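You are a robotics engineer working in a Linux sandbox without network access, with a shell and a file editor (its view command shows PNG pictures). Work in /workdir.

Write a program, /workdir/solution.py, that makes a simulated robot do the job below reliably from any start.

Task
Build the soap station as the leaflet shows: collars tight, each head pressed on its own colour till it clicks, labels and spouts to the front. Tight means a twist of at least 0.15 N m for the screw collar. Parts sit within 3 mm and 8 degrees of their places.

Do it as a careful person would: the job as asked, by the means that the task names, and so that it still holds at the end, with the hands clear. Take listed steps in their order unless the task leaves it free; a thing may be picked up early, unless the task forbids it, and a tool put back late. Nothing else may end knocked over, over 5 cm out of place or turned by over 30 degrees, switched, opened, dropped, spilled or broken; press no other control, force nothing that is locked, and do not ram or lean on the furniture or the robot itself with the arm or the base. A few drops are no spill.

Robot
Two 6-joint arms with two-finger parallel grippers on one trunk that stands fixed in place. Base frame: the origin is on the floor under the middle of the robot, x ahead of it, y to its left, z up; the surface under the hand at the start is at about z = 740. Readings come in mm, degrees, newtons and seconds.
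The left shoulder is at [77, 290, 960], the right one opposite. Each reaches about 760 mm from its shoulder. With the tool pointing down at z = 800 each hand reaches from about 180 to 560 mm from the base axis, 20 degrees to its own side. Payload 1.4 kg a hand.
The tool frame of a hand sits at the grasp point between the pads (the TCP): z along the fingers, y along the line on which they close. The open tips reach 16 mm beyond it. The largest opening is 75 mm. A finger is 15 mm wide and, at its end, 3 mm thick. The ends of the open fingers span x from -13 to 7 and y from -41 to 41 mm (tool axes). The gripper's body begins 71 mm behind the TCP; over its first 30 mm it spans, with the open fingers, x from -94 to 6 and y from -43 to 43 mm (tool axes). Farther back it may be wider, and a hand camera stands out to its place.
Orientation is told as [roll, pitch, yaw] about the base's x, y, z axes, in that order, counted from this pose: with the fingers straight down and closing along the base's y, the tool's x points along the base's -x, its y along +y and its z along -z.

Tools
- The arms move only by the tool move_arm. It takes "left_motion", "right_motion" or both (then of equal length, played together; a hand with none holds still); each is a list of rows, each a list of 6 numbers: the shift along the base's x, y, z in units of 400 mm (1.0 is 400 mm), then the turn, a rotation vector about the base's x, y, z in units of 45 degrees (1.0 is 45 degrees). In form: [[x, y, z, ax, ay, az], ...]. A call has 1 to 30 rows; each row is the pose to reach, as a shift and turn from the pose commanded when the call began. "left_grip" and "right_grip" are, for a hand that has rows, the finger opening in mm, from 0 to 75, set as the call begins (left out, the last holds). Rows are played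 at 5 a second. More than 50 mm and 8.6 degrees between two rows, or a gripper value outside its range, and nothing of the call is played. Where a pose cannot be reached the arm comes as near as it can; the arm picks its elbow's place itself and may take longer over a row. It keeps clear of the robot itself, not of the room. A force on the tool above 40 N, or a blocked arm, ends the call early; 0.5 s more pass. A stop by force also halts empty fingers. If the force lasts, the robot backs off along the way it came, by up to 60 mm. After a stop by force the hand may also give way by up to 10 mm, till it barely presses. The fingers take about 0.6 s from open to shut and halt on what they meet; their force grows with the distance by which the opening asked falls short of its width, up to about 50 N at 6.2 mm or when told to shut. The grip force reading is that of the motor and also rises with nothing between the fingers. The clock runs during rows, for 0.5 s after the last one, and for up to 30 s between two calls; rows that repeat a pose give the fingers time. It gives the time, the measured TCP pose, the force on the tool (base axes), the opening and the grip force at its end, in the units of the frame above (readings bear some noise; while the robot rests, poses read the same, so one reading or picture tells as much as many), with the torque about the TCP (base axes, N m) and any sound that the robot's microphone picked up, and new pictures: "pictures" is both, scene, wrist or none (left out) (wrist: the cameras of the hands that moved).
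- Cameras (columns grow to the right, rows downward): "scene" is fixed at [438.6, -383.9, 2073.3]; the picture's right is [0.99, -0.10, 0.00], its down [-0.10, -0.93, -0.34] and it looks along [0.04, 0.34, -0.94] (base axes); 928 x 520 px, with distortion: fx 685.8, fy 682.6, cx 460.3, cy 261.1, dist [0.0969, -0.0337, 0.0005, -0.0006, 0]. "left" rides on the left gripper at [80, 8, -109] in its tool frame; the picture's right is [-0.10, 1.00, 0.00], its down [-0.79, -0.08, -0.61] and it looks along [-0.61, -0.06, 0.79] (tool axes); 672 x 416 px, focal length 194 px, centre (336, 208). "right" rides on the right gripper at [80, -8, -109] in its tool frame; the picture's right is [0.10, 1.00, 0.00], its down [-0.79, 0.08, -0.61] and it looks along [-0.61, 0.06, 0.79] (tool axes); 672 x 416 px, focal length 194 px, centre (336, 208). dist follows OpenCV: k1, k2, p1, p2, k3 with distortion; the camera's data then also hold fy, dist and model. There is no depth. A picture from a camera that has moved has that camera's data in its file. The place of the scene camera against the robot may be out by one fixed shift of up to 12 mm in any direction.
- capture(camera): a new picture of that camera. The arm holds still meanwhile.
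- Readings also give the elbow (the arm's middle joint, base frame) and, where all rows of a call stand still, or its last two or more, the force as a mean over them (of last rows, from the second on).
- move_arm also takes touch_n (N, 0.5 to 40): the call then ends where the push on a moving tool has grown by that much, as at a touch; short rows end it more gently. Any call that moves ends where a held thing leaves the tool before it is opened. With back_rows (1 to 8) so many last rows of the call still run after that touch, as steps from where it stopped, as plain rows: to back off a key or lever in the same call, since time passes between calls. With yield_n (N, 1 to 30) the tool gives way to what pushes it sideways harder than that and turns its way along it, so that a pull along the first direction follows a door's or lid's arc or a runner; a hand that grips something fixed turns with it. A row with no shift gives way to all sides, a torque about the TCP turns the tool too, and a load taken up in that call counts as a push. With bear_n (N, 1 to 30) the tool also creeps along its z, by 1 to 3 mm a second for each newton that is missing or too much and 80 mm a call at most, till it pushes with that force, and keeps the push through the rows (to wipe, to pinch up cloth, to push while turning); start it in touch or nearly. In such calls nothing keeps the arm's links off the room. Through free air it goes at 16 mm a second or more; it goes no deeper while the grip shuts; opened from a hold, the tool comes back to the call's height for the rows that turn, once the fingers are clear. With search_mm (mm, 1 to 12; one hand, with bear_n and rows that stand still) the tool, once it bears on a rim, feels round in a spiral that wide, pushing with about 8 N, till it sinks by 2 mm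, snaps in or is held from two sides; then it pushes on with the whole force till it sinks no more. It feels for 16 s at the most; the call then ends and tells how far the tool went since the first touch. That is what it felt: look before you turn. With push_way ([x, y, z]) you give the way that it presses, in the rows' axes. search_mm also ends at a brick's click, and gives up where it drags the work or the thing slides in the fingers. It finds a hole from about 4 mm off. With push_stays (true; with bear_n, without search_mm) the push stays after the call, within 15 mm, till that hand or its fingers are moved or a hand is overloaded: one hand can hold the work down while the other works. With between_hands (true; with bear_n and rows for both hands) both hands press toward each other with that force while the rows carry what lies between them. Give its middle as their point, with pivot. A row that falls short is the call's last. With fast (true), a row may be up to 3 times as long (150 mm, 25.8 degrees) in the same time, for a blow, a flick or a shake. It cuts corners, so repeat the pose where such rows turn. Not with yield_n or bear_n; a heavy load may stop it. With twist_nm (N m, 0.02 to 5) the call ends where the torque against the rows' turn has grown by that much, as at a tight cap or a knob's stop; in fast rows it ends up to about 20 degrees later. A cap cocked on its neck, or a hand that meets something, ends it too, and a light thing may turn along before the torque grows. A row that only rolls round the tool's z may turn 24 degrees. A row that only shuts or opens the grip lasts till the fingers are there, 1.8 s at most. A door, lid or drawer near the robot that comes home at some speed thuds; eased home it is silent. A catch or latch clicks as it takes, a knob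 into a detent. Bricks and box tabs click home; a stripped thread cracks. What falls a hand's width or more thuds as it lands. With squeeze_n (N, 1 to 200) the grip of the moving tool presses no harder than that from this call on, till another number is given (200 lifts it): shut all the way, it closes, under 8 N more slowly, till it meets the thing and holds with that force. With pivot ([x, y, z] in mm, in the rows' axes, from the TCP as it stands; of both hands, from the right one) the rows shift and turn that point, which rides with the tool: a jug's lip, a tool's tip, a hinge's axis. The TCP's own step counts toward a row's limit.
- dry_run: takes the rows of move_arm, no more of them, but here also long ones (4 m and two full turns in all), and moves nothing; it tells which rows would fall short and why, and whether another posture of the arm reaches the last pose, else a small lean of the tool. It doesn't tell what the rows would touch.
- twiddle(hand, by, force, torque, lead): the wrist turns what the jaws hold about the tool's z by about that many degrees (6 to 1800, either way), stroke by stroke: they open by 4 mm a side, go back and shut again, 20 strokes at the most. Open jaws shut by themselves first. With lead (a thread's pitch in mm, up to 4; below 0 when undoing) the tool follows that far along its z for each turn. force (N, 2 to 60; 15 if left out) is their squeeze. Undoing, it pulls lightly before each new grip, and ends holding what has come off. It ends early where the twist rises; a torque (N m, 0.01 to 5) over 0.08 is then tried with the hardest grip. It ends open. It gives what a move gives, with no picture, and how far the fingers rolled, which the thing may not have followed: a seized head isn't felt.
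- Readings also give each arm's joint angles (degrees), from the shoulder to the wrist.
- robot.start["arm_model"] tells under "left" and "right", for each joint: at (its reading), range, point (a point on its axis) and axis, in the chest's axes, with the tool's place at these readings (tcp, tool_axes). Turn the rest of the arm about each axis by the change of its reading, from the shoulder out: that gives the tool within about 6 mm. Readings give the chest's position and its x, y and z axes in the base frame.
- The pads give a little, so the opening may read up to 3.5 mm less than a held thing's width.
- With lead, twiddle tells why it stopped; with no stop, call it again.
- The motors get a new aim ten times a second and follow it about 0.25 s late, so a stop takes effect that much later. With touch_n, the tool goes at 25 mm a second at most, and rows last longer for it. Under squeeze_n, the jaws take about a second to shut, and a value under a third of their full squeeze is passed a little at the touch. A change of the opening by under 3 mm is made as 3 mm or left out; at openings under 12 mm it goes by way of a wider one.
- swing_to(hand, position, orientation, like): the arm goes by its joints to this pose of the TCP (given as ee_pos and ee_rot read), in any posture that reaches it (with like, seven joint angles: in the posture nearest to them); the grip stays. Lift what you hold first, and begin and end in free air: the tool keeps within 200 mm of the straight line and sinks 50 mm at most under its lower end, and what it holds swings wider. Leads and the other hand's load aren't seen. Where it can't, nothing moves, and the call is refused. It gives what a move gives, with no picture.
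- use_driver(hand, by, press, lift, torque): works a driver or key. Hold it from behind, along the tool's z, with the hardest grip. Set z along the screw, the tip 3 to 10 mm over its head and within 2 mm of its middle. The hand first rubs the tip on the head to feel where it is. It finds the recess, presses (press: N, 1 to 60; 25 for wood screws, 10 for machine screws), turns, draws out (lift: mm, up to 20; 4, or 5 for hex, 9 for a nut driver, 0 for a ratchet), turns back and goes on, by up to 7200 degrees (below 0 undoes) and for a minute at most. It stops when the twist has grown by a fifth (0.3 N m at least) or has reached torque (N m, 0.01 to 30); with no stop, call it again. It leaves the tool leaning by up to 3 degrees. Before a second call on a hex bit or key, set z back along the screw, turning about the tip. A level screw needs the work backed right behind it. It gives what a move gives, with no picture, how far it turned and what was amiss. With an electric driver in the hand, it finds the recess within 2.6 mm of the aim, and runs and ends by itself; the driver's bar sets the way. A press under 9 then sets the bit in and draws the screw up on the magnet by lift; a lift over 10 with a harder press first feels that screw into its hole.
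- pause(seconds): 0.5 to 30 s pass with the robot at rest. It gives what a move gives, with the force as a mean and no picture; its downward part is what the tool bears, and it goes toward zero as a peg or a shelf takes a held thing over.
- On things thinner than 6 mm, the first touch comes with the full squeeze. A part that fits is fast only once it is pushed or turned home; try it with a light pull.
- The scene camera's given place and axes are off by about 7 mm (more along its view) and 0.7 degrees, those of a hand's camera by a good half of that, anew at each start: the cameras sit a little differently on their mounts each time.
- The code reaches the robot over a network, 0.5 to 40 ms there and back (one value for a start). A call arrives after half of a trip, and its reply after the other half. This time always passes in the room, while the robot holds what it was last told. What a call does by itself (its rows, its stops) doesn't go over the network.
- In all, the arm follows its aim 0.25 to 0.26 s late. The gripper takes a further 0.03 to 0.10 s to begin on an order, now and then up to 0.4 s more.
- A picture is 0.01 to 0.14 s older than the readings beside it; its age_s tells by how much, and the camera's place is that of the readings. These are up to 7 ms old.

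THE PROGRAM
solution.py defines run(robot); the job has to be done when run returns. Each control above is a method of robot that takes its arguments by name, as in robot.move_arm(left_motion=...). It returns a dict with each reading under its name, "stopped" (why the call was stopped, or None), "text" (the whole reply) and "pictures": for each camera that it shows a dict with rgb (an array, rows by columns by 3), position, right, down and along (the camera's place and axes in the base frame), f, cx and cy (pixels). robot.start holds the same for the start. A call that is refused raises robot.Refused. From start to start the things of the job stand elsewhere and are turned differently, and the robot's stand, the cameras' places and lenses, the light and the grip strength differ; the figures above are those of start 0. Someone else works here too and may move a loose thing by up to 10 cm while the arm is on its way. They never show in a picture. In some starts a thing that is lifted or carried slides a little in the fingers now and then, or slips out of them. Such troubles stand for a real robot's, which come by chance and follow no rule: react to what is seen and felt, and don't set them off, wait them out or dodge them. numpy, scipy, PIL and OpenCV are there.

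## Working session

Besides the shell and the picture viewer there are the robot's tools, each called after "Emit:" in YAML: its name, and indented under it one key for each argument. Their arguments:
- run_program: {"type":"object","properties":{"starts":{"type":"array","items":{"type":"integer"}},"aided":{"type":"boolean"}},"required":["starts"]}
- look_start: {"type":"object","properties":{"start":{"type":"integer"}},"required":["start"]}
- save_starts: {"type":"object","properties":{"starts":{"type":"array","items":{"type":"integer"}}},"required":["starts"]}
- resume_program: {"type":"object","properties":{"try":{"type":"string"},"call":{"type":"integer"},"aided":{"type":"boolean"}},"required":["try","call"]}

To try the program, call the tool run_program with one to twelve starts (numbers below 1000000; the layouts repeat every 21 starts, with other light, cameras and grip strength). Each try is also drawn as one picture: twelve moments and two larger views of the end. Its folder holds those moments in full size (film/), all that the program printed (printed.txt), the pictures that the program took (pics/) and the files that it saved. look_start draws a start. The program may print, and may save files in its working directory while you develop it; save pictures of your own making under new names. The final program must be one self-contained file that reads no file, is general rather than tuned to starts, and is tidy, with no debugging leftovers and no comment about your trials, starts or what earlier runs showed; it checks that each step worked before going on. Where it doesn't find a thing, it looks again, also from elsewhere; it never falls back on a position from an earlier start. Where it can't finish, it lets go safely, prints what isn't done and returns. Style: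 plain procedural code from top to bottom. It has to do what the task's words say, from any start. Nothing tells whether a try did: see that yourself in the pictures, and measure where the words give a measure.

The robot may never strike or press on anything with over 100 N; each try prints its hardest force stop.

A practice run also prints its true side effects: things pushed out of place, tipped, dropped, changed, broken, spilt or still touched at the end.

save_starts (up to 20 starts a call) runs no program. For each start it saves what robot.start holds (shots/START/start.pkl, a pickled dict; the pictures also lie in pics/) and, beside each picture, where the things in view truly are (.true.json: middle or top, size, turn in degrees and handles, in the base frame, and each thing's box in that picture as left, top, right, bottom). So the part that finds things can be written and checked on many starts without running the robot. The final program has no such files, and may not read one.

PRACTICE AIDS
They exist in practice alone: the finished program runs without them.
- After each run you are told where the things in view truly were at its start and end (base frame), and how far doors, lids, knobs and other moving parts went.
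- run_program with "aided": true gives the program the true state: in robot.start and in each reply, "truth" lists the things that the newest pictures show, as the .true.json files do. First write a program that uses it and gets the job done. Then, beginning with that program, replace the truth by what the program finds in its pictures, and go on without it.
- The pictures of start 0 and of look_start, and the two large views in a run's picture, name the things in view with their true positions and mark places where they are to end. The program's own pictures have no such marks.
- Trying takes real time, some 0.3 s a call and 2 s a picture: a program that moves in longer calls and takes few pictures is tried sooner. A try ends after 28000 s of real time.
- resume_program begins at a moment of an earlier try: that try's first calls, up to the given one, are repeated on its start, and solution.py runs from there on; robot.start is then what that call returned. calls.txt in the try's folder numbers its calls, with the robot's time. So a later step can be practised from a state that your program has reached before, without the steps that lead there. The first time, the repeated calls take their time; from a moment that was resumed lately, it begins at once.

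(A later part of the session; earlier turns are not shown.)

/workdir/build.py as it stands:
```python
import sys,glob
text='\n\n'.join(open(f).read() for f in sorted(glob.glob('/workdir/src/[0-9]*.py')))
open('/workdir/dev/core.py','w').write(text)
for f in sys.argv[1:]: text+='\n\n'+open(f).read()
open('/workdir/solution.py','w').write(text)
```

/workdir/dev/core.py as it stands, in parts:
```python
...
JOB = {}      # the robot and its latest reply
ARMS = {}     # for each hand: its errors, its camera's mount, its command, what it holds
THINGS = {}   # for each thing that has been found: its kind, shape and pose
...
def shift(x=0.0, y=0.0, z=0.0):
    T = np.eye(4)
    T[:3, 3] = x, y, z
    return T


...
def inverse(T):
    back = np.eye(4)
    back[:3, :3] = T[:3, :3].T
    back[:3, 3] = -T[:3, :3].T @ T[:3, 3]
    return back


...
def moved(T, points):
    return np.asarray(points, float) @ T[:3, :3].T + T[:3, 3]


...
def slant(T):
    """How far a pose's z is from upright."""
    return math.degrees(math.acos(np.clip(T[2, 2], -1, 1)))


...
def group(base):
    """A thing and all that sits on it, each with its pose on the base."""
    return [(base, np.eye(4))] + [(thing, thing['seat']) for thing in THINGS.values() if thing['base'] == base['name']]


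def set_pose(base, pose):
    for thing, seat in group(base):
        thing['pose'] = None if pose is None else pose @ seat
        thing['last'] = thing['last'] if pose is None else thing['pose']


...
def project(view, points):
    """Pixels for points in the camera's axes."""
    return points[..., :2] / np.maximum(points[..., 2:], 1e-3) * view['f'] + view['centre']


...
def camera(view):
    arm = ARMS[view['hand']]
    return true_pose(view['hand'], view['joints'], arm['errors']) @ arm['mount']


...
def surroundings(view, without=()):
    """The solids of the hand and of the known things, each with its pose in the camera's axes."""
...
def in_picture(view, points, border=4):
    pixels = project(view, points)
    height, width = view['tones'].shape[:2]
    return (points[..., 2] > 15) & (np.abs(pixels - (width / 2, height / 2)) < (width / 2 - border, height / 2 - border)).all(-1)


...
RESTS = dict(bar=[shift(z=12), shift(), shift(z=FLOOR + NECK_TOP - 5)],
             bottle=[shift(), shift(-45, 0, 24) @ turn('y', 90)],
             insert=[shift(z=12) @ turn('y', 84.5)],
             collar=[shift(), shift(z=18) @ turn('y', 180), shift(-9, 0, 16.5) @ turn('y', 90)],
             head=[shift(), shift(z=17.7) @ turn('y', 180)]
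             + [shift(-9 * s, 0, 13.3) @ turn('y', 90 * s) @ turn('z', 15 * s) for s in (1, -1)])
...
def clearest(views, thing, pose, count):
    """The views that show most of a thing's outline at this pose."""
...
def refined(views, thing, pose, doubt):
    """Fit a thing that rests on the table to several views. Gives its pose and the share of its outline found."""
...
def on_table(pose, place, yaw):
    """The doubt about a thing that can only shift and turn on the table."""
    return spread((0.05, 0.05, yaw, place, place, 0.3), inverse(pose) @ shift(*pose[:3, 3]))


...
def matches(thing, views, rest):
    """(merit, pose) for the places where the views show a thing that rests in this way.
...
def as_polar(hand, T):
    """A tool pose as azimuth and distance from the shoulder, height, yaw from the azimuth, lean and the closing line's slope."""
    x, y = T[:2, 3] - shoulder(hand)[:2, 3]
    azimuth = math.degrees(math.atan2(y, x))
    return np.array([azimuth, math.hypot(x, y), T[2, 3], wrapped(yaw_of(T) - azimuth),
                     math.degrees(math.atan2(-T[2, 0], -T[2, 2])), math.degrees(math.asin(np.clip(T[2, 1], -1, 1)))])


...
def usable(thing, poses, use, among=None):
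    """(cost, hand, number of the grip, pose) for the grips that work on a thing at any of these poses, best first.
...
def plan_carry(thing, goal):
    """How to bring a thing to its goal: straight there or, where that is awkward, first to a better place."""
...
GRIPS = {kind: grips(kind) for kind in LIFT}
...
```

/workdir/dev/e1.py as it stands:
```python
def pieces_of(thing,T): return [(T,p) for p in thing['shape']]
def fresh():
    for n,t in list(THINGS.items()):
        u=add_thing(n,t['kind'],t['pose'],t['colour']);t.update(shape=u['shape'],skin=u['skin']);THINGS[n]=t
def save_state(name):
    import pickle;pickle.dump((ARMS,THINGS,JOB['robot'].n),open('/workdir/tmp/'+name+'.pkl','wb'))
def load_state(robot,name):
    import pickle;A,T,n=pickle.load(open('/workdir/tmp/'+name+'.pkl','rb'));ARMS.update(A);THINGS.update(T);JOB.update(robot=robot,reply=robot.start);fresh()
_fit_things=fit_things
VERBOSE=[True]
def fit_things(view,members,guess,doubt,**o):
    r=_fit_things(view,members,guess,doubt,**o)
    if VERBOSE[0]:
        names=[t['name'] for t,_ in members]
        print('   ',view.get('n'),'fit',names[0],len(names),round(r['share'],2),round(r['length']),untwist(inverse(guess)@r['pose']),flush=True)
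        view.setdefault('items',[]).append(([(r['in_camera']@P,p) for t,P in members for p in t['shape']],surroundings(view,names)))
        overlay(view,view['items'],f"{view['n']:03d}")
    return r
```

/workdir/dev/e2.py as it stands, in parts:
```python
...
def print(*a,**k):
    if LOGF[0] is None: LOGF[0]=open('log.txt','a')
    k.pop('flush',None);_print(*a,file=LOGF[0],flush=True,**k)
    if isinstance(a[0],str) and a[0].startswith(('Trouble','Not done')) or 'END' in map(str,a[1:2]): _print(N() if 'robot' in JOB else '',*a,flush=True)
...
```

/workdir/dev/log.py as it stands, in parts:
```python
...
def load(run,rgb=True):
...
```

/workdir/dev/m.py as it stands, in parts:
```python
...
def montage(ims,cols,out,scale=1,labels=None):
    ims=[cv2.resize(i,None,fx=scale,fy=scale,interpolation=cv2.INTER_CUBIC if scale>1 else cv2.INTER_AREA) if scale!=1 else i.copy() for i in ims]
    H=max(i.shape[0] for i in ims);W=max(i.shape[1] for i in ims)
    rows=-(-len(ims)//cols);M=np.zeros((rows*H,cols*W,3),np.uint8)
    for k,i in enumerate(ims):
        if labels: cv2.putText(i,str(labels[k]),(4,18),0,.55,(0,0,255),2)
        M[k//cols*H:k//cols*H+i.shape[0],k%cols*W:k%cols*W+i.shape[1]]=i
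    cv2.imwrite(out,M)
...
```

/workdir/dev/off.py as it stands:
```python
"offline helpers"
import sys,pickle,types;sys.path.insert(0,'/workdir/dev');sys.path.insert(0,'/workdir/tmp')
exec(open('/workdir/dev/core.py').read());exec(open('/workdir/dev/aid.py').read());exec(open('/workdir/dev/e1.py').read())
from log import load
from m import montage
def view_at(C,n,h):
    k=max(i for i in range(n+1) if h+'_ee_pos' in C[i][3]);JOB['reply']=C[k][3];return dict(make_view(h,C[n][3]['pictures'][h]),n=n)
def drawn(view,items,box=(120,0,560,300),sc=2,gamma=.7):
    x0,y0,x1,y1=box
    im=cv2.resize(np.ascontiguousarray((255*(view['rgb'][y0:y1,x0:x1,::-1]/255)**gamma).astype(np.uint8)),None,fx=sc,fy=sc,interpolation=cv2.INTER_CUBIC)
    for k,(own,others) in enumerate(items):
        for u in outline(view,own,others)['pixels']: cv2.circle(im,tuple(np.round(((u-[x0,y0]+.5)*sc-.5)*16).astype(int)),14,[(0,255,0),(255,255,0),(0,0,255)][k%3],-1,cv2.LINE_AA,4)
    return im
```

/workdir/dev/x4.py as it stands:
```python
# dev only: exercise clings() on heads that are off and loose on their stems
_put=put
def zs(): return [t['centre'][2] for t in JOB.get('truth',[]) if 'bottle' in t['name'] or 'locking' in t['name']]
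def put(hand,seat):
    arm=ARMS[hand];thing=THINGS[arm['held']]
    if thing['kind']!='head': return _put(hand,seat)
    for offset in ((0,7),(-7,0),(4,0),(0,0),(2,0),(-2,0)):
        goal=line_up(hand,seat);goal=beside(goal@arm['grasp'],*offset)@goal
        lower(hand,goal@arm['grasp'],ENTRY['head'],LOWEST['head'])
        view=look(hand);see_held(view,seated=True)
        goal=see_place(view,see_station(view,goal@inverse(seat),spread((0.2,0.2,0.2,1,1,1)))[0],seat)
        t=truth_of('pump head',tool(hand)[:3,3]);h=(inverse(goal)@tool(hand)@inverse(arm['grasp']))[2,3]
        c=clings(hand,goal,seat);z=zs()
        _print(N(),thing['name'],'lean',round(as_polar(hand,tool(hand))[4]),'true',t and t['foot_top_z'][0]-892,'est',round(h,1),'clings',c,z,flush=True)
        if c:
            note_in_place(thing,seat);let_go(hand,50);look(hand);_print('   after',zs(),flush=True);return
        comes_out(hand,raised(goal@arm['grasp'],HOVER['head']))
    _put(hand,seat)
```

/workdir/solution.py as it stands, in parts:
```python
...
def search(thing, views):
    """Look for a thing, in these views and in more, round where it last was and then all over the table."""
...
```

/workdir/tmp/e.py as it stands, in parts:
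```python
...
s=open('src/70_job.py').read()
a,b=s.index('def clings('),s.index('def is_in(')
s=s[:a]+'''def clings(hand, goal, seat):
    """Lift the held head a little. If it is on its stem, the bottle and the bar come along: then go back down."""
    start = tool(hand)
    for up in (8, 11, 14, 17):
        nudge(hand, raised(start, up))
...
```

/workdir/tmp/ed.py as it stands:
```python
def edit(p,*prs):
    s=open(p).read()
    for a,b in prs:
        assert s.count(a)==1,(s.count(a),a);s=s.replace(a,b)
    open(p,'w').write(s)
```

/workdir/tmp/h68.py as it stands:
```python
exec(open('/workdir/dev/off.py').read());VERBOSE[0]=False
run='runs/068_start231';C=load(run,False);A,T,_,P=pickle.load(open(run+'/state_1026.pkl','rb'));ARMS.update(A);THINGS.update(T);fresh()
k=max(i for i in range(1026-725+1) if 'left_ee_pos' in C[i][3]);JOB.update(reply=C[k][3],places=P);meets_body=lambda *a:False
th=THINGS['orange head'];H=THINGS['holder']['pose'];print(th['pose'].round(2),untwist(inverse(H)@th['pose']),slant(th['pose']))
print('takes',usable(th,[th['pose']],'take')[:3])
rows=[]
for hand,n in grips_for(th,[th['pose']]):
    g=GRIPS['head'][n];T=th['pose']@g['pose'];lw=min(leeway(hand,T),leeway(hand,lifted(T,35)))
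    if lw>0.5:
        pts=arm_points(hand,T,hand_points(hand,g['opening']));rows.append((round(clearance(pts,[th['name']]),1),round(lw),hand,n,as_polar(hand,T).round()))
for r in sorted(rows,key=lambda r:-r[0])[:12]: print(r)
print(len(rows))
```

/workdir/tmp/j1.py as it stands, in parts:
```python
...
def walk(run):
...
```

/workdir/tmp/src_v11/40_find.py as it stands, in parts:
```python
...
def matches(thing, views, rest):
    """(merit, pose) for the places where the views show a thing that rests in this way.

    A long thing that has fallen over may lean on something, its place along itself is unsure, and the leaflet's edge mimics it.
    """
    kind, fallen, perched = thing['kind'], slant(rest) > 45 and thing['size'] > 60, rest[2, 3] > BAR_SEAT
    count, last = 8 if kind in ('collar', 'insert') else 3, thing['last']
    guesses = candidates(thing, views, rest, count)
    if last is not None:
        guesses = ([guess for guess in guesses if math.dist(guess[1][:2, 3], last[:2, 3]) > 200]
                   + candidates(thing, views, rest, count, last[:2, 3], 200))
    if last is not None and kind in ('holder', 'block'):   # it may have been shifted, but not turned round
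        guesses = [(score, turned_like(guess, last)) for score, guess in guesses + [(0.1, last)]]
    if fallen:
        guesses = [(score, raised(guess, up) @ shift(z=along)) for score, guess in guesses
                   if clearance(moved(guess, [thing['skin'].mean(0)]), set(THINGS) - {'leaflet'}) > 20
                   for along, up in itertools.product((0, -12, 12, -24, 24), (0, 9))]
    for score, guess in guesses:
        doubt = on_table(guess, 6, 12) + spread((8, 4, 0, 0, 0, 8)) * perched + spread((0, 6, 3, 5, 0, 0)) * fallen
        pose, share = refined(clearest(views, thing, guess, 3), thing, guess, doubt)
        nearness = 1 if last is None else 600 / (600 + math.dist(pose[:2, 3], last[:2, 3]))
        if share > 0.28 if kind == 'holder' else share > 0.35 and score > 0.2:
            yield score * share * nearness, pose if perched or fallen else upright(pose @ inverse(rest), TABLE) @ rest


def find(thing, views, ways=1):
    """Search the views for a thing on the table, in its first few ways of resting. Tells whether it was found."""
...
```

```bash
cd /workdir && cat >> tmp/h68.py <<'EOF'
C=load(run);ims=[]
for k in range(939-725,1026-725):
    if C[k][1]=='capture':
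        h=list(C[k][3]['pictures'])[0];v=view_at(C,k,h);t=[t for t in C[k][3]['truth'] if 'pump head' in t['name'] and t['centre'][2]<800 and t['centre'][1]<0]
        p=moved(inverse(camera(v)),(352,-153,749))
        if t and in_picture(v,p,40):
            u=project(v,p).astype(int);print(k+725,t[0]['centre'],t[0]['yaw'],t[0]['tilt'],t[0]['foot_top_z'])
            ims.append(drawn(v,[(pieces_of(th,inverse(camera(v))@th['pose']),surroundings(v,[th['name']]))],(u[0]-40,u[1]-40,u[0]+40,u[1]+40),4))
montage(ims[:15],5,'tmp/a.png')
EOF
python tmp/h68.py | tail -16; sed -n '/^939 state/,/^1026/p' runs/068_start231/log.txt | cut -c1-150 | head -40
```

```text
939 [352.0, -153.0, 749.0] 54.0 180 [740.0, 758.0]
941 [352.0, -153.0, 749.0] 54.0 180 [740.0, 758.0]
958 [352.0, -153.0, 749.0] 54.0 180 [740.0, 758.0]
961 [352.0, -153.0, 749.0] 54.0 180 [740.0, 758.0]
964 [352.0, -153.0, 749.0] 54.0 180 [740.0, 758.0]
967 [352.0, -153.0, 749.0] 54.0 180 [740.0, 758.0]
970 [352.0, -153.0, 749.0] 54.0 180 [740.0, 758.0]
973 [352.0, -153.0, 749.0] 54.0 180 [740.0, 758.0]
985 [352.0, -153.0, 749.0] 54.0 180 [740.0, 758.0]
991 [352.0, -153.0, 749.0] 54.0 180 [740.0, 758.0]
997 [352.0, -153.0, 749.0] 54.0 180 [740.0, 758.0]
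1000 [352.0, -153.0, 749.0] 54.0 180 [740.0, 758.0]
1009 [352.0, -153.0, 749.0] 54.0 180 [740.0, 758.0]
1012 [352.0, -153.0, 749.0] 54.0 180 [740.0, 758.0]
1017 [352.0, -153.0, 749.0] 54.0 180 [740.0, 758.0]
1025 [352.0, -153.0, 749.0] 54.0 180 [740.0, 758.0]
939 state 1416 s cpu 27
939 check 
    941 TRUE pump head on holder [ 75.3 -12. ] foot 152.0 yaw 0 tilt 0
    941 fit holder 13 0.54 398 [ 0.   0.2  0.1 -0.   0.7  2.1]
    941 fit orange head 1 0.01 37 [ 0.  -0.   0.  -0.1 -0.1 -0.8]
    945 TRUE pump head on holder [ 75.3 -12. ] foot 152.0 yaw 0 tilt 0
    945 fit holder 13 0.49 340 [ 0.3 -0.2  0.3  0.   0.1  2.2]
    945 fit orange head 1 0.02 34 [ 0.   0.  -0.2  0.1 -0.3  2.1]
    951 TRUE pump head on holder [ 75.3 -12. ] foot 152.0 yaw 0 tilt 0
    951 fit holder 13 0.39 958 [ 0.4 -0.1  0.4 -1.9  2.5  1.1]
    951 fit orange head 1 0.04 43 [-0.5 -0.1 -3.4 -0.2 -0.1 10.2]
    954 TRUE pump head on holder [ 75.3 -12. ] foot 152.0 yaw 0 tilt 0
    954 fit holder 13 0.41 798 [ 0.6 -0.3  1.1 -1.1  3.  -1. ]
    954 fit orange head 1 0.05 33 [ 0.3 -0.  -3.9 -0.5  0.2  4.9]
Trouble: the orange head does not sit right
954 state 1446 s cpu 29
954 look_round 
1009 search orange head
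Trouble: no head for the orange pocket can be brought
1026 state 1572 s cpu 44
```

View /workdir/tmp/a.png

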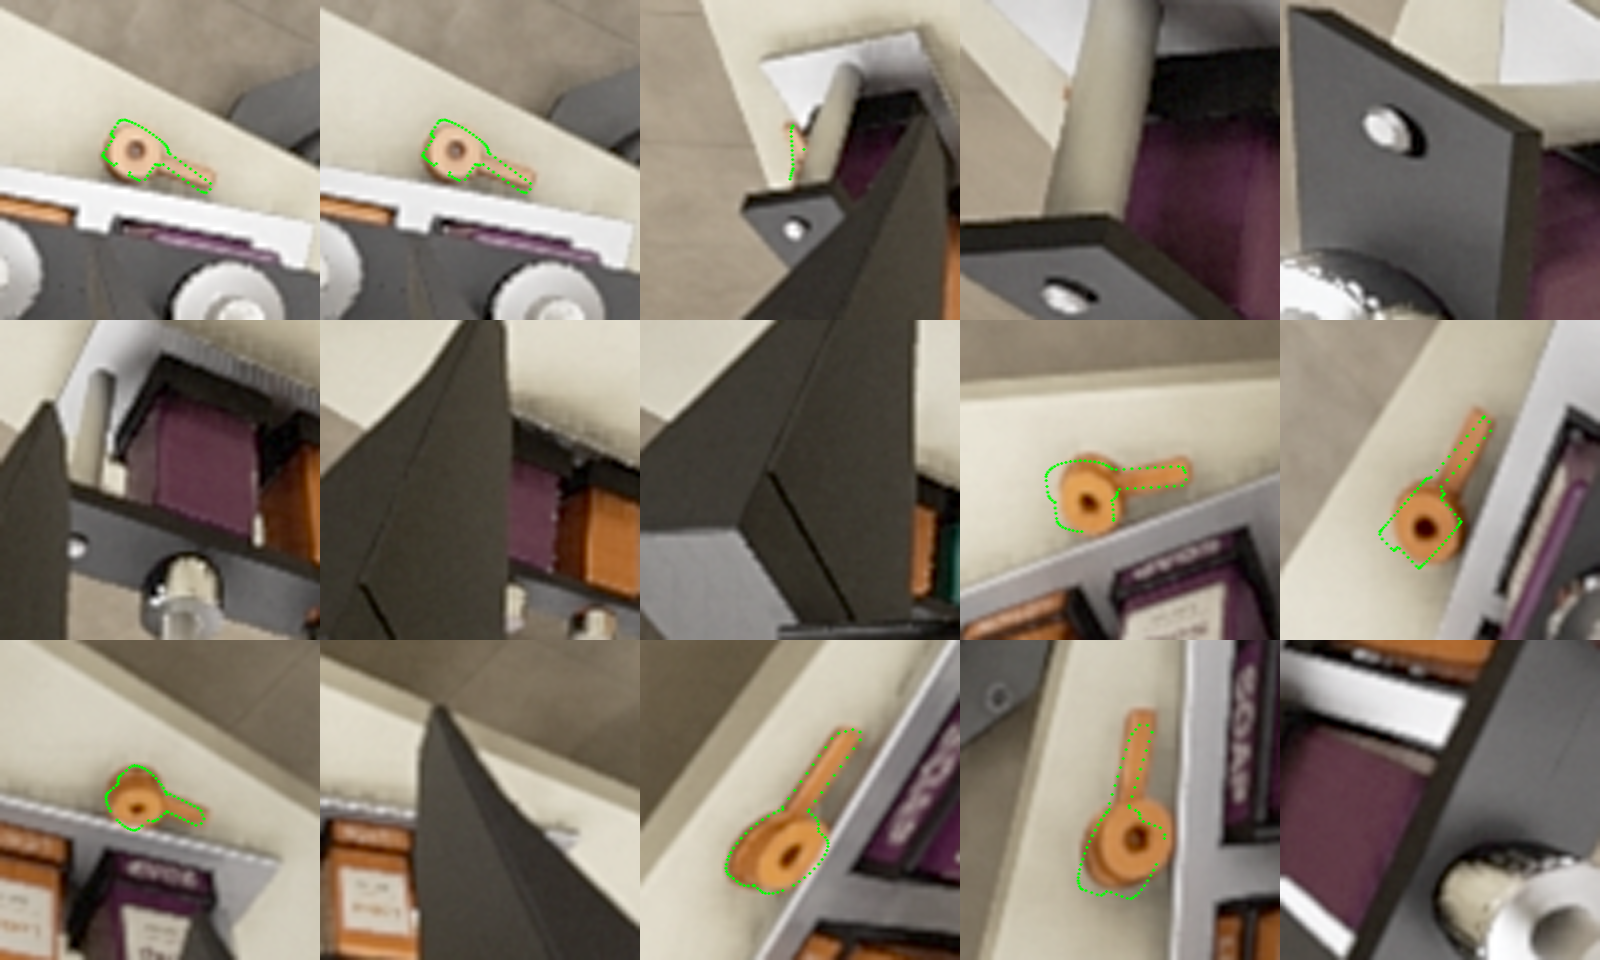

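```bash
cd /workdir && cat > tmp/h68b.py <<'EOF'
exec(open('/workdir/dev/off.py').read());VERBOSE[0]=False
import glob,re
def cases():
    for f in sorted(glob.glob('runs/0[4-6]*/log.txt')):
        run=os.path.dirname(f);L=open(f).read().split('\n');C=None
        for i,l in enumerate(L):
            m=re.match(r'(\d+) search (\w+ head|collar \d)',l)
            if not m: continue
            n,name=int(m.group(1)),m.group(2)
            lr=[int(x.split()[0]) for x in L[:i] if re.match(r'\d+ look_round',x)]
            end=next((int(x.split()[0]) for x in L[i+1:] if re.match(r'\d+ (state|take|search)',x)),None)
            sts=[s for s in sorted(glob.glob(run+'/state_*.pkl')) if int(s[-8:-4])<=n]
            if not lr or not sts or end is None or not os.path.exists(run+'/calls.pkl'): continue
            if C is None: C=load(run)
            off=int(sorted(glob.glob(run+'/state_*.pkl'))[0][-8:-4]) if C[0][3]['time_s']>1 else 0
            A,T,_,_=pickle.load(open(sts[-1],'rb'));ARMS.clear();ARMS.update(A);THINGS.clear();THINGS.update(T);fresh()
            for a in ARMS.values(): a.update(held=None,grasp=None)
            ks=[k for k in range(lr[-1]-off+1,end-off+1) if C[k][1]=='capture']
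            if not ks or any('rgb' not in p for k in ks for p in C[k][3]['pictures'].values()): continue
            views=[view_at(C,k,list(C[k][3]['pictures'])[0]) for k in ks];th=THINGS[name];th['hand']=None
            truth=[t for k in ks for t in C[k][3].get('truth',[]) if TN[th['kind']] in t['name']]
            yield f'{run[5:]}@{n}',th,views,truth
TN=dict(collar='collar',head='pump head')
if __name__=='__main__':
  for nm,th,views,truth in cases():
    set_pose(th,None);out=[]
    for j,rest in enumerate(RESTS[th['kind']]):
        ms=list(matches(th,views,rest))
        if ms:
            merit,pose=max(ms,key=lambda m:m[0]);sh=[refined(clearest(views,th,pose,c),th,pose,on_table(pose,2,4))[1] for c in (3,6)]
            out.append((j,round(merit,2),*np.round(sh,2).tolist(),pose))
    if not out: print(nm,'none');continue
    p=max(out,key=lambda o:o[1])[-1];t=min(truth,key=lambda t:math.dist(t['centre'],p[:3,3]),default=None)
    print(nm,th['name'],'true tilt',t and (t['tilt'],round(math.dist(t['centre'],p[:3,3]))),[o[:-1] for o in out],flush=True)
EOF
time python tmp/h68b.py
```

```text
046_start234@1033 purple head true tilt (180, 15) [(1, 0.44, 0.68, 0.68)]
051_start234@474 purple head true tilt None [(0, 0.3, 0.55, 0.48), (1, 0.45, 0.78, 0.75), (2, 0.16, 0.36, 0.3), (3, 0.21, 0.41, 0.37)]
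051_start234@833 collar 2 true tilt None [(0, 0.4, 0.55, 0.53)]
051_start234@1181 collar 3 true tilt (180, 10) [(0, 0.2, 0.38, 0.41), (1, 0.36, 0.61, 0.58), (2, 0.22, 0.31, 0.27)]
052_start234@1181 collar 3 true tilt (0, 9) [(0, 0.33, 0.52, 0.55), (1, 0.13, 0.33, 0.37)]
053_start234@626 collar 2 true tilt None [(0, 0.36, 0.54, 0.54)]
068_start231@1009 orange head true tilt (180, 20) [(0, 0.23, 0.58, 0.59), (1, 0.25, 0.61, 0.65), (2, 0.26, 0.7, 0.42), (3, 0.17, 0.46, 0.38)]
real	1m21.862s
user	1m19.062s
sys	0m0.604s
```

```bash
cd /workdir && cat > tmp/e.py <<'EOF'
exec(open('tmp/ed.py').read())
edit('src/40_find.py',("refined(clearest(views, thing, guess, 3), thing, guess, doubt)","refined(clearest(views, thing, guess, 3 if last is None or fallen else 6), thing, guess, doubt)"))
EOF
python tmp/e.py; python build.py dev/aid.py dev/e1.py dev/e2.py dev/x4.py; cat > tmp/h68c.py <<'EOF'
__name__='x';exec(open('/workdir/tmp/h68b.py').read());meets_body=lambda *a:False
for nm,th,views,truth in cases():
    t0=time.time();find(th,views,9);print(nm,round(slant(th['pose'])),round(time.time()-t0,1))
    if '068' in nm:
        JOB['places']=pickle.load(open('runs/068_start231/state_1026.pkl','rb'))[3]
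        print(len(usable(th,[th['pose']],'take')),[(round(c,1),h,as_polar(h,th['pose']@GRIPS['head'][n]['pose']).round()) for c,h,n,_ in usable(th,[th['pose']],'take')[:4]])
        for k in range(4):
            p=plan_carry(th,THINGS['holder']['pose']@shift(0,0,152));print(p and (p['hand'],p['cost'],p.get('relay'),p['goal'][:3,3],slant(p['goal'])))
            if not p or not p.get('relay'): break
            th['pose']=p['goal']
EOF
python tmp/h68c.py
```

```text
046_start234@1033 180 11.8
051_start234@474 180 10.8
051_start234@833 0 5.3
051_start234@1181 180 5.5
052_start234@1181 0 5.6
053_start234@626 0 4.5
068_start231@1009 180 9.8
7 [(np.float64(27.4), 'right', array([ 24., 328., 767.,  30.,  50.,   0.])), (np.float64(27.4), 'right', array([ 24., 329., 767.,  45.,  50.,   0.])), (np.float64(27.5), 'right', array([ 24., 329., 768.,  29.,  40.,   0.])), (np.float64(27.5), 'right', array([ 24., 330., 768.,  45.,  40.,   0.]))]
('right', np.float64(60.447786008244144), True, array([404.5,  52.2, 753.3]), 90.0)
('left', np.float64(56.50239074889368), True, array([360., 380., 740.]), 0.0)
('left', np.float64(13.184189947322286), None, array([ 436.3, -135.6,  892. ]), 0.0)
```

Emit:
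resume_program:
  try: "runs/045_start231"
  call: 725
  aided: true

```text
start 231: the program ran to its end; ended at 1721 s after 468 calls; force stops 0; side effects: none; picture: runs/069_start231/film.png
truly, at the start (base frame, mm): soap station holder middle [449.0, -71.0, 799.0], turned -24.0 degrees; locking bar middle [515.0, 106.0, 757.0], turned -63.0 degrees; soap bottle middle [257.0, 40.0, 799.0], turned 91.0 degrees; pump insert middle [710.0, 16.0, 808.0], turned -53.0 degrees; lotion bottle middle [513.0, 379.0, 799.0], turned 16.0 degrees; pump insert middle [746.0, -32.0, 808.0], turned -53.0 degrees; gel bottle middle [370.0, 293.0, 799.0], turned -35.0 degrees; pump insert middle [782.0, -80.0, 808.0], turned -53.0 degrees; screw collar middle [618.0, -55.0, 749.0], turned -68.0 degrees; pump head middle [327.0, 171.0, 749.0], turned -34.0 degrees; screw collar middle [588.0, -227.0, 749.0], turned -47.0 degrees; pump head middle [197.0, 196.0, 749.0], turned -69.0 degrees; screw collar middle [676.0, -220.0, 749.0], turned 29.0 degrees; pump head middle [181.0, 409.0, 749.0], turned 135.0 degrees; bar rest middle [515.0, 106.0, 746.0], turned -63.0 degrees
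truly, at the end (base frame, mm): soap station holder middle [435.0, -134.0, 799.0], turned -29.0 degrees; locking bar middle [435.0, -133.0, 848.0], turned -29.0 degrees; soap bottle middle [369.0, -97.0, 811.0], turned -29.0 degrees; pump insert middle [500.0, -169.0, 838.0], turned -84.0 degrees; lotion bottle middle [434.0, -133.0, 811.0], turned -29.0 degrees; pump insert middle [434.0, -133.0, 838.0], turned -20.0 degrees; gel bottle middle [500.0, -169.0, 811.0], turned -29.0 degrees; pump insert middle [369.0, -98.0, 838.0], turned -78.0 degrees; screw collar middle [500.0, -169.0, 867.0], turned -85.0 degrees; pump head middle [363.0, -109.0, 901.0], turned -29.0 degrees; screw collar middle [434.0, -133.0, 867.0], turned -36.0 degrees; pump head middle [428.0, -144.0, 901.0], turned -29.0 degrees; screw collar middle [369.0, -97.0, 867.0], turned 21.0 degrees; pump head middle [494.0, -181.0, 901.0], turned -29.0 degrees
823 teal head lean 21 true 9.0 est 8.9 clings False [848.0, 811.0, 811.0, 811.0]
843 teal head lean 21 true 10.0 est 8.2 clings False [848.0, 811.0, 811.0, 811.0]
865 teal head lean 20 true 10.0 est 9.6 clings False [848.0, 811.0, 811.0, 811.0]
888 teal head lean 21 true 3.0 est 2.0 clings True [853.0, 811.0, 812.0, 819.0]
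   after [848.0, 811.0, 811.0, 811.0]
954 orange head lean -29 true 10.0 est 7.4 clings False [848.0, 811.0, 811.0, 811.0]
976 orange head lean -28 true 8.0 est 7.1 clings False [848.0, 811.0, 811.0, 811.0]
998 orange head lean -25 true 8.0 est 8.5 clings False [848.0, 811.0, 811.0, 811.0]
1022 orange head lean -24 true 0.0 est 2.1 clings True [854.0, 814.0, 818.0, 812.0]
   after [848.0, 811.0, 811.0, 811.0]
1092 purple head lean 20 true 9.0 est 8.4 clings False [848.0, 811.0, 811.0, 811.0]
1114 purple head lean 20 true 10.0 est 8.7 clings False [848.0, 811.0, 811.0, 811.0]
1136 purple head lean 19 true 10.0 est 8.3 clings False [848.0, 811.0, 811.0, 811.0]
1158 purple head lean 19 true 4.0 est 2.4 clings True [852.0, 817.0, 811.0, 811.0]
   after [848.0, 811.0, 811.0, 811.0]
1193 1193 END 1721 s; fitted 13
```

```bash
cd /workdir && echo '{"try":"runs/045_start210","call":619}' > tmp/resume.json
```

```text
(no output)
```

Emit:
resume_program:
  try: "runs/045_start210"
  call: 619
  aided: true

```text
start 210: the program ran to its end; ended at 1629 s after 512 calls; force stops 0; side effects: none; picture: runs/070_start210/film.png
truly, at the start (base frame, mm): soap station holder middle [449.0, -71.0, 799.0], turned -24.0 degrees; locking bar middle [515.0, 106.0, 757.0], turned -63.0 degrees; soap bottle middle [257.0, 40.0, 799.0], turned 91.0 degrees; pump insert middle [710.0, 16.0, 808.0], turned -53.0 degrees; lotion bottle middle [513.0, 379.0, 799.0], turned 16.0 degrees; pump insert middle [746.0, -32.0, 808.0], turned -53.0 degrees; gel bottle middle [370.0, 293.0, 799.0], turned -35.0 degrees; pump insert middle [782.0, -80.0, 808.0], turned -53.0 degrees; screw collar middle [618.0, -55.0, 749.0], turned -68.0 degrees; pump head middle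 [327.0, 171.0, 749.0], turned -34.0 degrees; screw collar middle [588.0, -227.0, 749.0], turned -47.0 degrees; pump head middle [197.0, 196.0, 749.0], turned -69.0 degrees; screw collar middle [676.0, -220.0, 749.0], turned 29.0 degrees; pump head middle [181.0, 409.0, 749.0], turned 135.0 degrees; bar rest middle [515.0, 106.0, 746.0], turned -63.0 degrees
truly, at the end (base frame, mm): soap station holder middle [449.0, -71.0, 799.0], turned -24.0 degrees; locking bar middle [448.0, -70.0, 848.0], turned -24.0 degrees; soap bottle middle [380.0, -39.0, 811.0], turned -24.0 degrees; pump insert middle [516.0, -101.0, 838.0], turned -76.0 degrees; lotion bottle middle [448.0, -70.0, 811.0], turned -24.0 degrees; pump insert middle [448.0, -70.0, 838.0], turned -49.0 degrees; gel bottle middle [516.0, -102.0, 811.0], turned -24.0 degrees; pump insert middle [380.0, -40.0, 838.0], turned -74.0 degrees; screw collar middle [380.0, -39.0, 867.0], turned -75.0 degrees; pump head middle [375.0, -52.0, 901.0], turned -24.0 degrees; screw collar middle [516.0, -102.0, 867.0], turned -47.0 degrees; pump head middle [442.0, -82.0, 901.0], turned -24.0 degrees; screw collar middle [448.0, -70.0, 867.0], turned 21.0 degrees; pump head middle [511.0, -114.0, 901.0], turned -25.0 degrees; kitchen roll middle [410.0, 834.0, 855.0], turned -45.0 degrees
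729 teal head lean 41 true 10.0 est 10.3 clings False [848.0, 811.0, 811.0, 811.0]
751 teal head lean 41 true 9.0 est 9.3 clings False [848.0, 811.0, 811.0, 811.0]
772 teal head lean 41 true 10.0 est 10.1 clings False [848.0, 811.0, 811.0, 811.0]
795 teal head lean 41 true 4.0 est 4.7 clings True [852.0, 811.0, 811.0, 817.0]
   after [848.0, 811.0, 811.0, 811.0]
864 orange head lean -20 true 12.0 est 11.0 clings False [848.0, 811.0, 811.0, 811.0]
886 orange head lean -15 true 7.0 est 8.9 clings False [848.0, 811.0, 811.0, 811.0]
906 orange head lean -14 true 6.0 est 9.5 clings False [848.0, 811.0, 811.0, 811.0]
929 orange head lean -15 true 4.0 est 8.4 clings False [848.0, 811.0, 811.0, 811.0]
955 orange head lean -15 true 1.0 est 5.0 clings True [857.0, 815.0, 820.0, 817.0]
   after [848.0, 811.0, 811.0, 811.0]
1028 purple head lean 21 true 9.0 est 9.2 clings False [848.0, 811.0, 811.0, 811.0]
1049 purple head lean 21 true 9.0 est 9.1 clings False [848.0, 811.0, 811.0, 811.0]
1070 purple head lean 20 true 10.0 est 9.0 clings False [848.0, 811.0, 811.0, 811.0]
1092 purple head lean 21 true 4.0 est 3.4 clings True [853.0, 818.0, 812.0, 811.0]
   after [848.0, 811.0, 811.0, 811.0]
1131 1131 END 1629 s; fitted 13
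```

```bash
cd /workdir && rm -f tmp/resume.json && python - <<'EOF'
exec(open('tmp/ed.py').read())
edit('src/40_find.py',("""        pose, share = refined(clearest(views, thing, guess, 3 if last is None or fallen else 6), thing, guess, doubt)
""","""        pose, share = refined(clearest(views, thing, guess, 3 if last is None or fallen else 6), thing, guess, doubt)
"""))
EOF
python build.py && rm -rf tmp/src_v12 && cp -r src tmp/src_v12
awk '{ if (length($0)>m) m=length($0) } END {print "max line", m, NR}' solution.py; python -m pyflakes solution.py 2>&1 | head; python - <<'EOF'
import ast,re
s=open('/workdir/solution.py').read();t=ast.parse(s)
names=[n.name for n in t.body if isinstance(n,(ast.FunctionDef,ast.ClassDef))]+[x.id for n in t.body if isinstance(n,ast.Assign) for tg in n.targets for x in ast.walk(tg) if isinstance(x,ast.Name)]
print('unused',[n for n in names if len(re.findall(r'\b'+n+r'\b',s))<2])
print([l for l in s.split('\n') if re.search(r'print\(|open\(|\bstart \d|trial|debug',l)])
EOF
sed -n 1,36p solution.py; diff -r tmp/src_v11 src | grep -c '^[<>]'; sed -n '/^def clings/,/^def see_seated/p' solution.py
```

```text
max line 132 2272
python3.13: No module named pyflakes
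unused ['run']
["            print(f'Trouble: {trouble}')", "        print(f'Not done: {reason}, and the steps after it are left')", "            print(f'Not done: {reason}')"]
"""Build the soap station: bottles, locking bar, pump inserts, collars, pump heads.

Lengths are in mm and angles in degrees; a pose is a 4x4 matrix. Things are found by laying
models of their shapes on the hand cameras' pictures. The holder also serves as the gauge by
which the arms' readings are corrected.
"""
import itertools
import math

import cv2
import numpy as np
from scipy import ndimage
from scipy.interpolate import interp1d
from scipy.linalg import block_diag
from scipy.optimize import least_squares, linear_sum_assignment
from scipy.spatial import ConvexHull
from scipy.spatial.transform import Rotation

TABLE = 740.0
SIDE = {'left': 1.0, 'right': -1.0}
COLOURS = ('purple', 'orange', 'teal')

JOB = {}      # the robot and its latest reply
ARMS = {}     # for each hand: its errors, its camera's mount, its command, what it holds
THINGS = {}   # for each thing that has been found: its kind, shape and pose


class Trouble(Exception):
    """A step did not work; it may be tried again."""


class Stuck(Exception):
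    """The job can't be finished."""


# ---------------------------------------------------------------- poses
60
def clings(hand, goal, seat):
    """Lift the held head a little. If it is on its stem, the bottle and the bar come along: then go back down."""
    start = tool(hand)
    for up in (8, 11, 14, 17):
        nudge(hand, raised(start, up))
        if tool(hand)[2, 3] > start[2, 3] + 7:
            break
    view, rise = look(hand), tool(hand)[2, 3] - start[2, 3]
    below = [(thing, inverse(seat) @ place) for thing, place in group(THINGS['holder'])[1:]
             if thing['kind'] == 'bar' or abs(place[0, 3] - seat[0, 3]) < 10]
    tipped = raised(goal, rise) @ shift(z=-45) @ turn('y', -0.3 * rise * seat[0, 3] / PITCH) @ shift(z=45)
    fits = [fit_things(view, below, guess, spread((0.3, 1, 0.3, 0.5, 0.5, 0.5)), sway=(0.2, 1.2)) for guess in (goal, tipped)]
    if max(fits, key=lambda result: result['share'])['pose'][2, 3] < goal[2, 3] + 0.68 * rise:
        return False
    glide(hand, raised(start, -2), 4)
    return True


def is_in(hand, goal, seat):
    """Whether the lowered part has gone into its place, or is stuck on its way there. If not, it is lifted off."""
    arm, view = ARMS[hand], look(hand)
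    kind = THINGS[arm['held']]['kind']
    see_held(view, seated=True)
    if kind == 'head':   # on its stem it is only a few mm lower than on the stem's tip
        goal = see_place(view, see_station(view, goal @ inverse(seat), spread((0.2, 0.2, 0.2, 1, 1, 1)))[0], seat)
    ends = [(x, 0, 0) for x in ((-122, 122) if kind == 'bar' else (0,))]
    height = moved(inverse(goal) @ tool(hand) @ inverse(arm['grasp']), ends)[:, 2].max()
    return (height < FAR_ENOUGH[kind] or kind == 'head' and clings(hand, goal, seat)
            or not comes_out(hand, raised(goal @ arm['grasp'], HOVER[kind])))


def put(hand, seat):
    """Lower the held part into or onto its place and let it go. If it is held back, try a little to each side."""
    arm = ARMS[hand]
    thing = THINGS[arm['held']]
    kind = thing['kind']
    for offset in ((0, 0), (2, 0), (-2, 0), (0, 0), (0, 2), (0, -2)):
        goal = line_up(hand, seat)
        if kind == 'bar':
            work_in(hand, goal @ arm['grasp'])
        elif kind == 'insert':
            feel_in(hand, goal @ arm['grasp'], ENTRY[kind], LOWEST[kind])
        else:
            goal = beside(goal @ arm['grasp'], *offset) @ goal
            lower(hand, goal @ arm['grasp'], ENTRY[kind], LOWEST[kind])
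        if is_in(hand, goal, seat):
            note_in_place(thing, seat)
            let_go(hand, 70 if kind == 'bottle' else 50)
            return
    raise Trouble(f"the {thing['name']} does not go in")


def see_seated(view, thing, seat):
```

```bash
cd /workdir && ls && wc -l solution.py && diff -rq src tmp/src_v12 && python build.py && python -m py_compile solution.py && ls tmp/resume.json 2>&1
```

```text
build.py
dev
pics
runs
shots
solution.py
src
start0
tmp
2272 solution.py
ls: cannot access 'tmp/resume.json': No such file or directory
```

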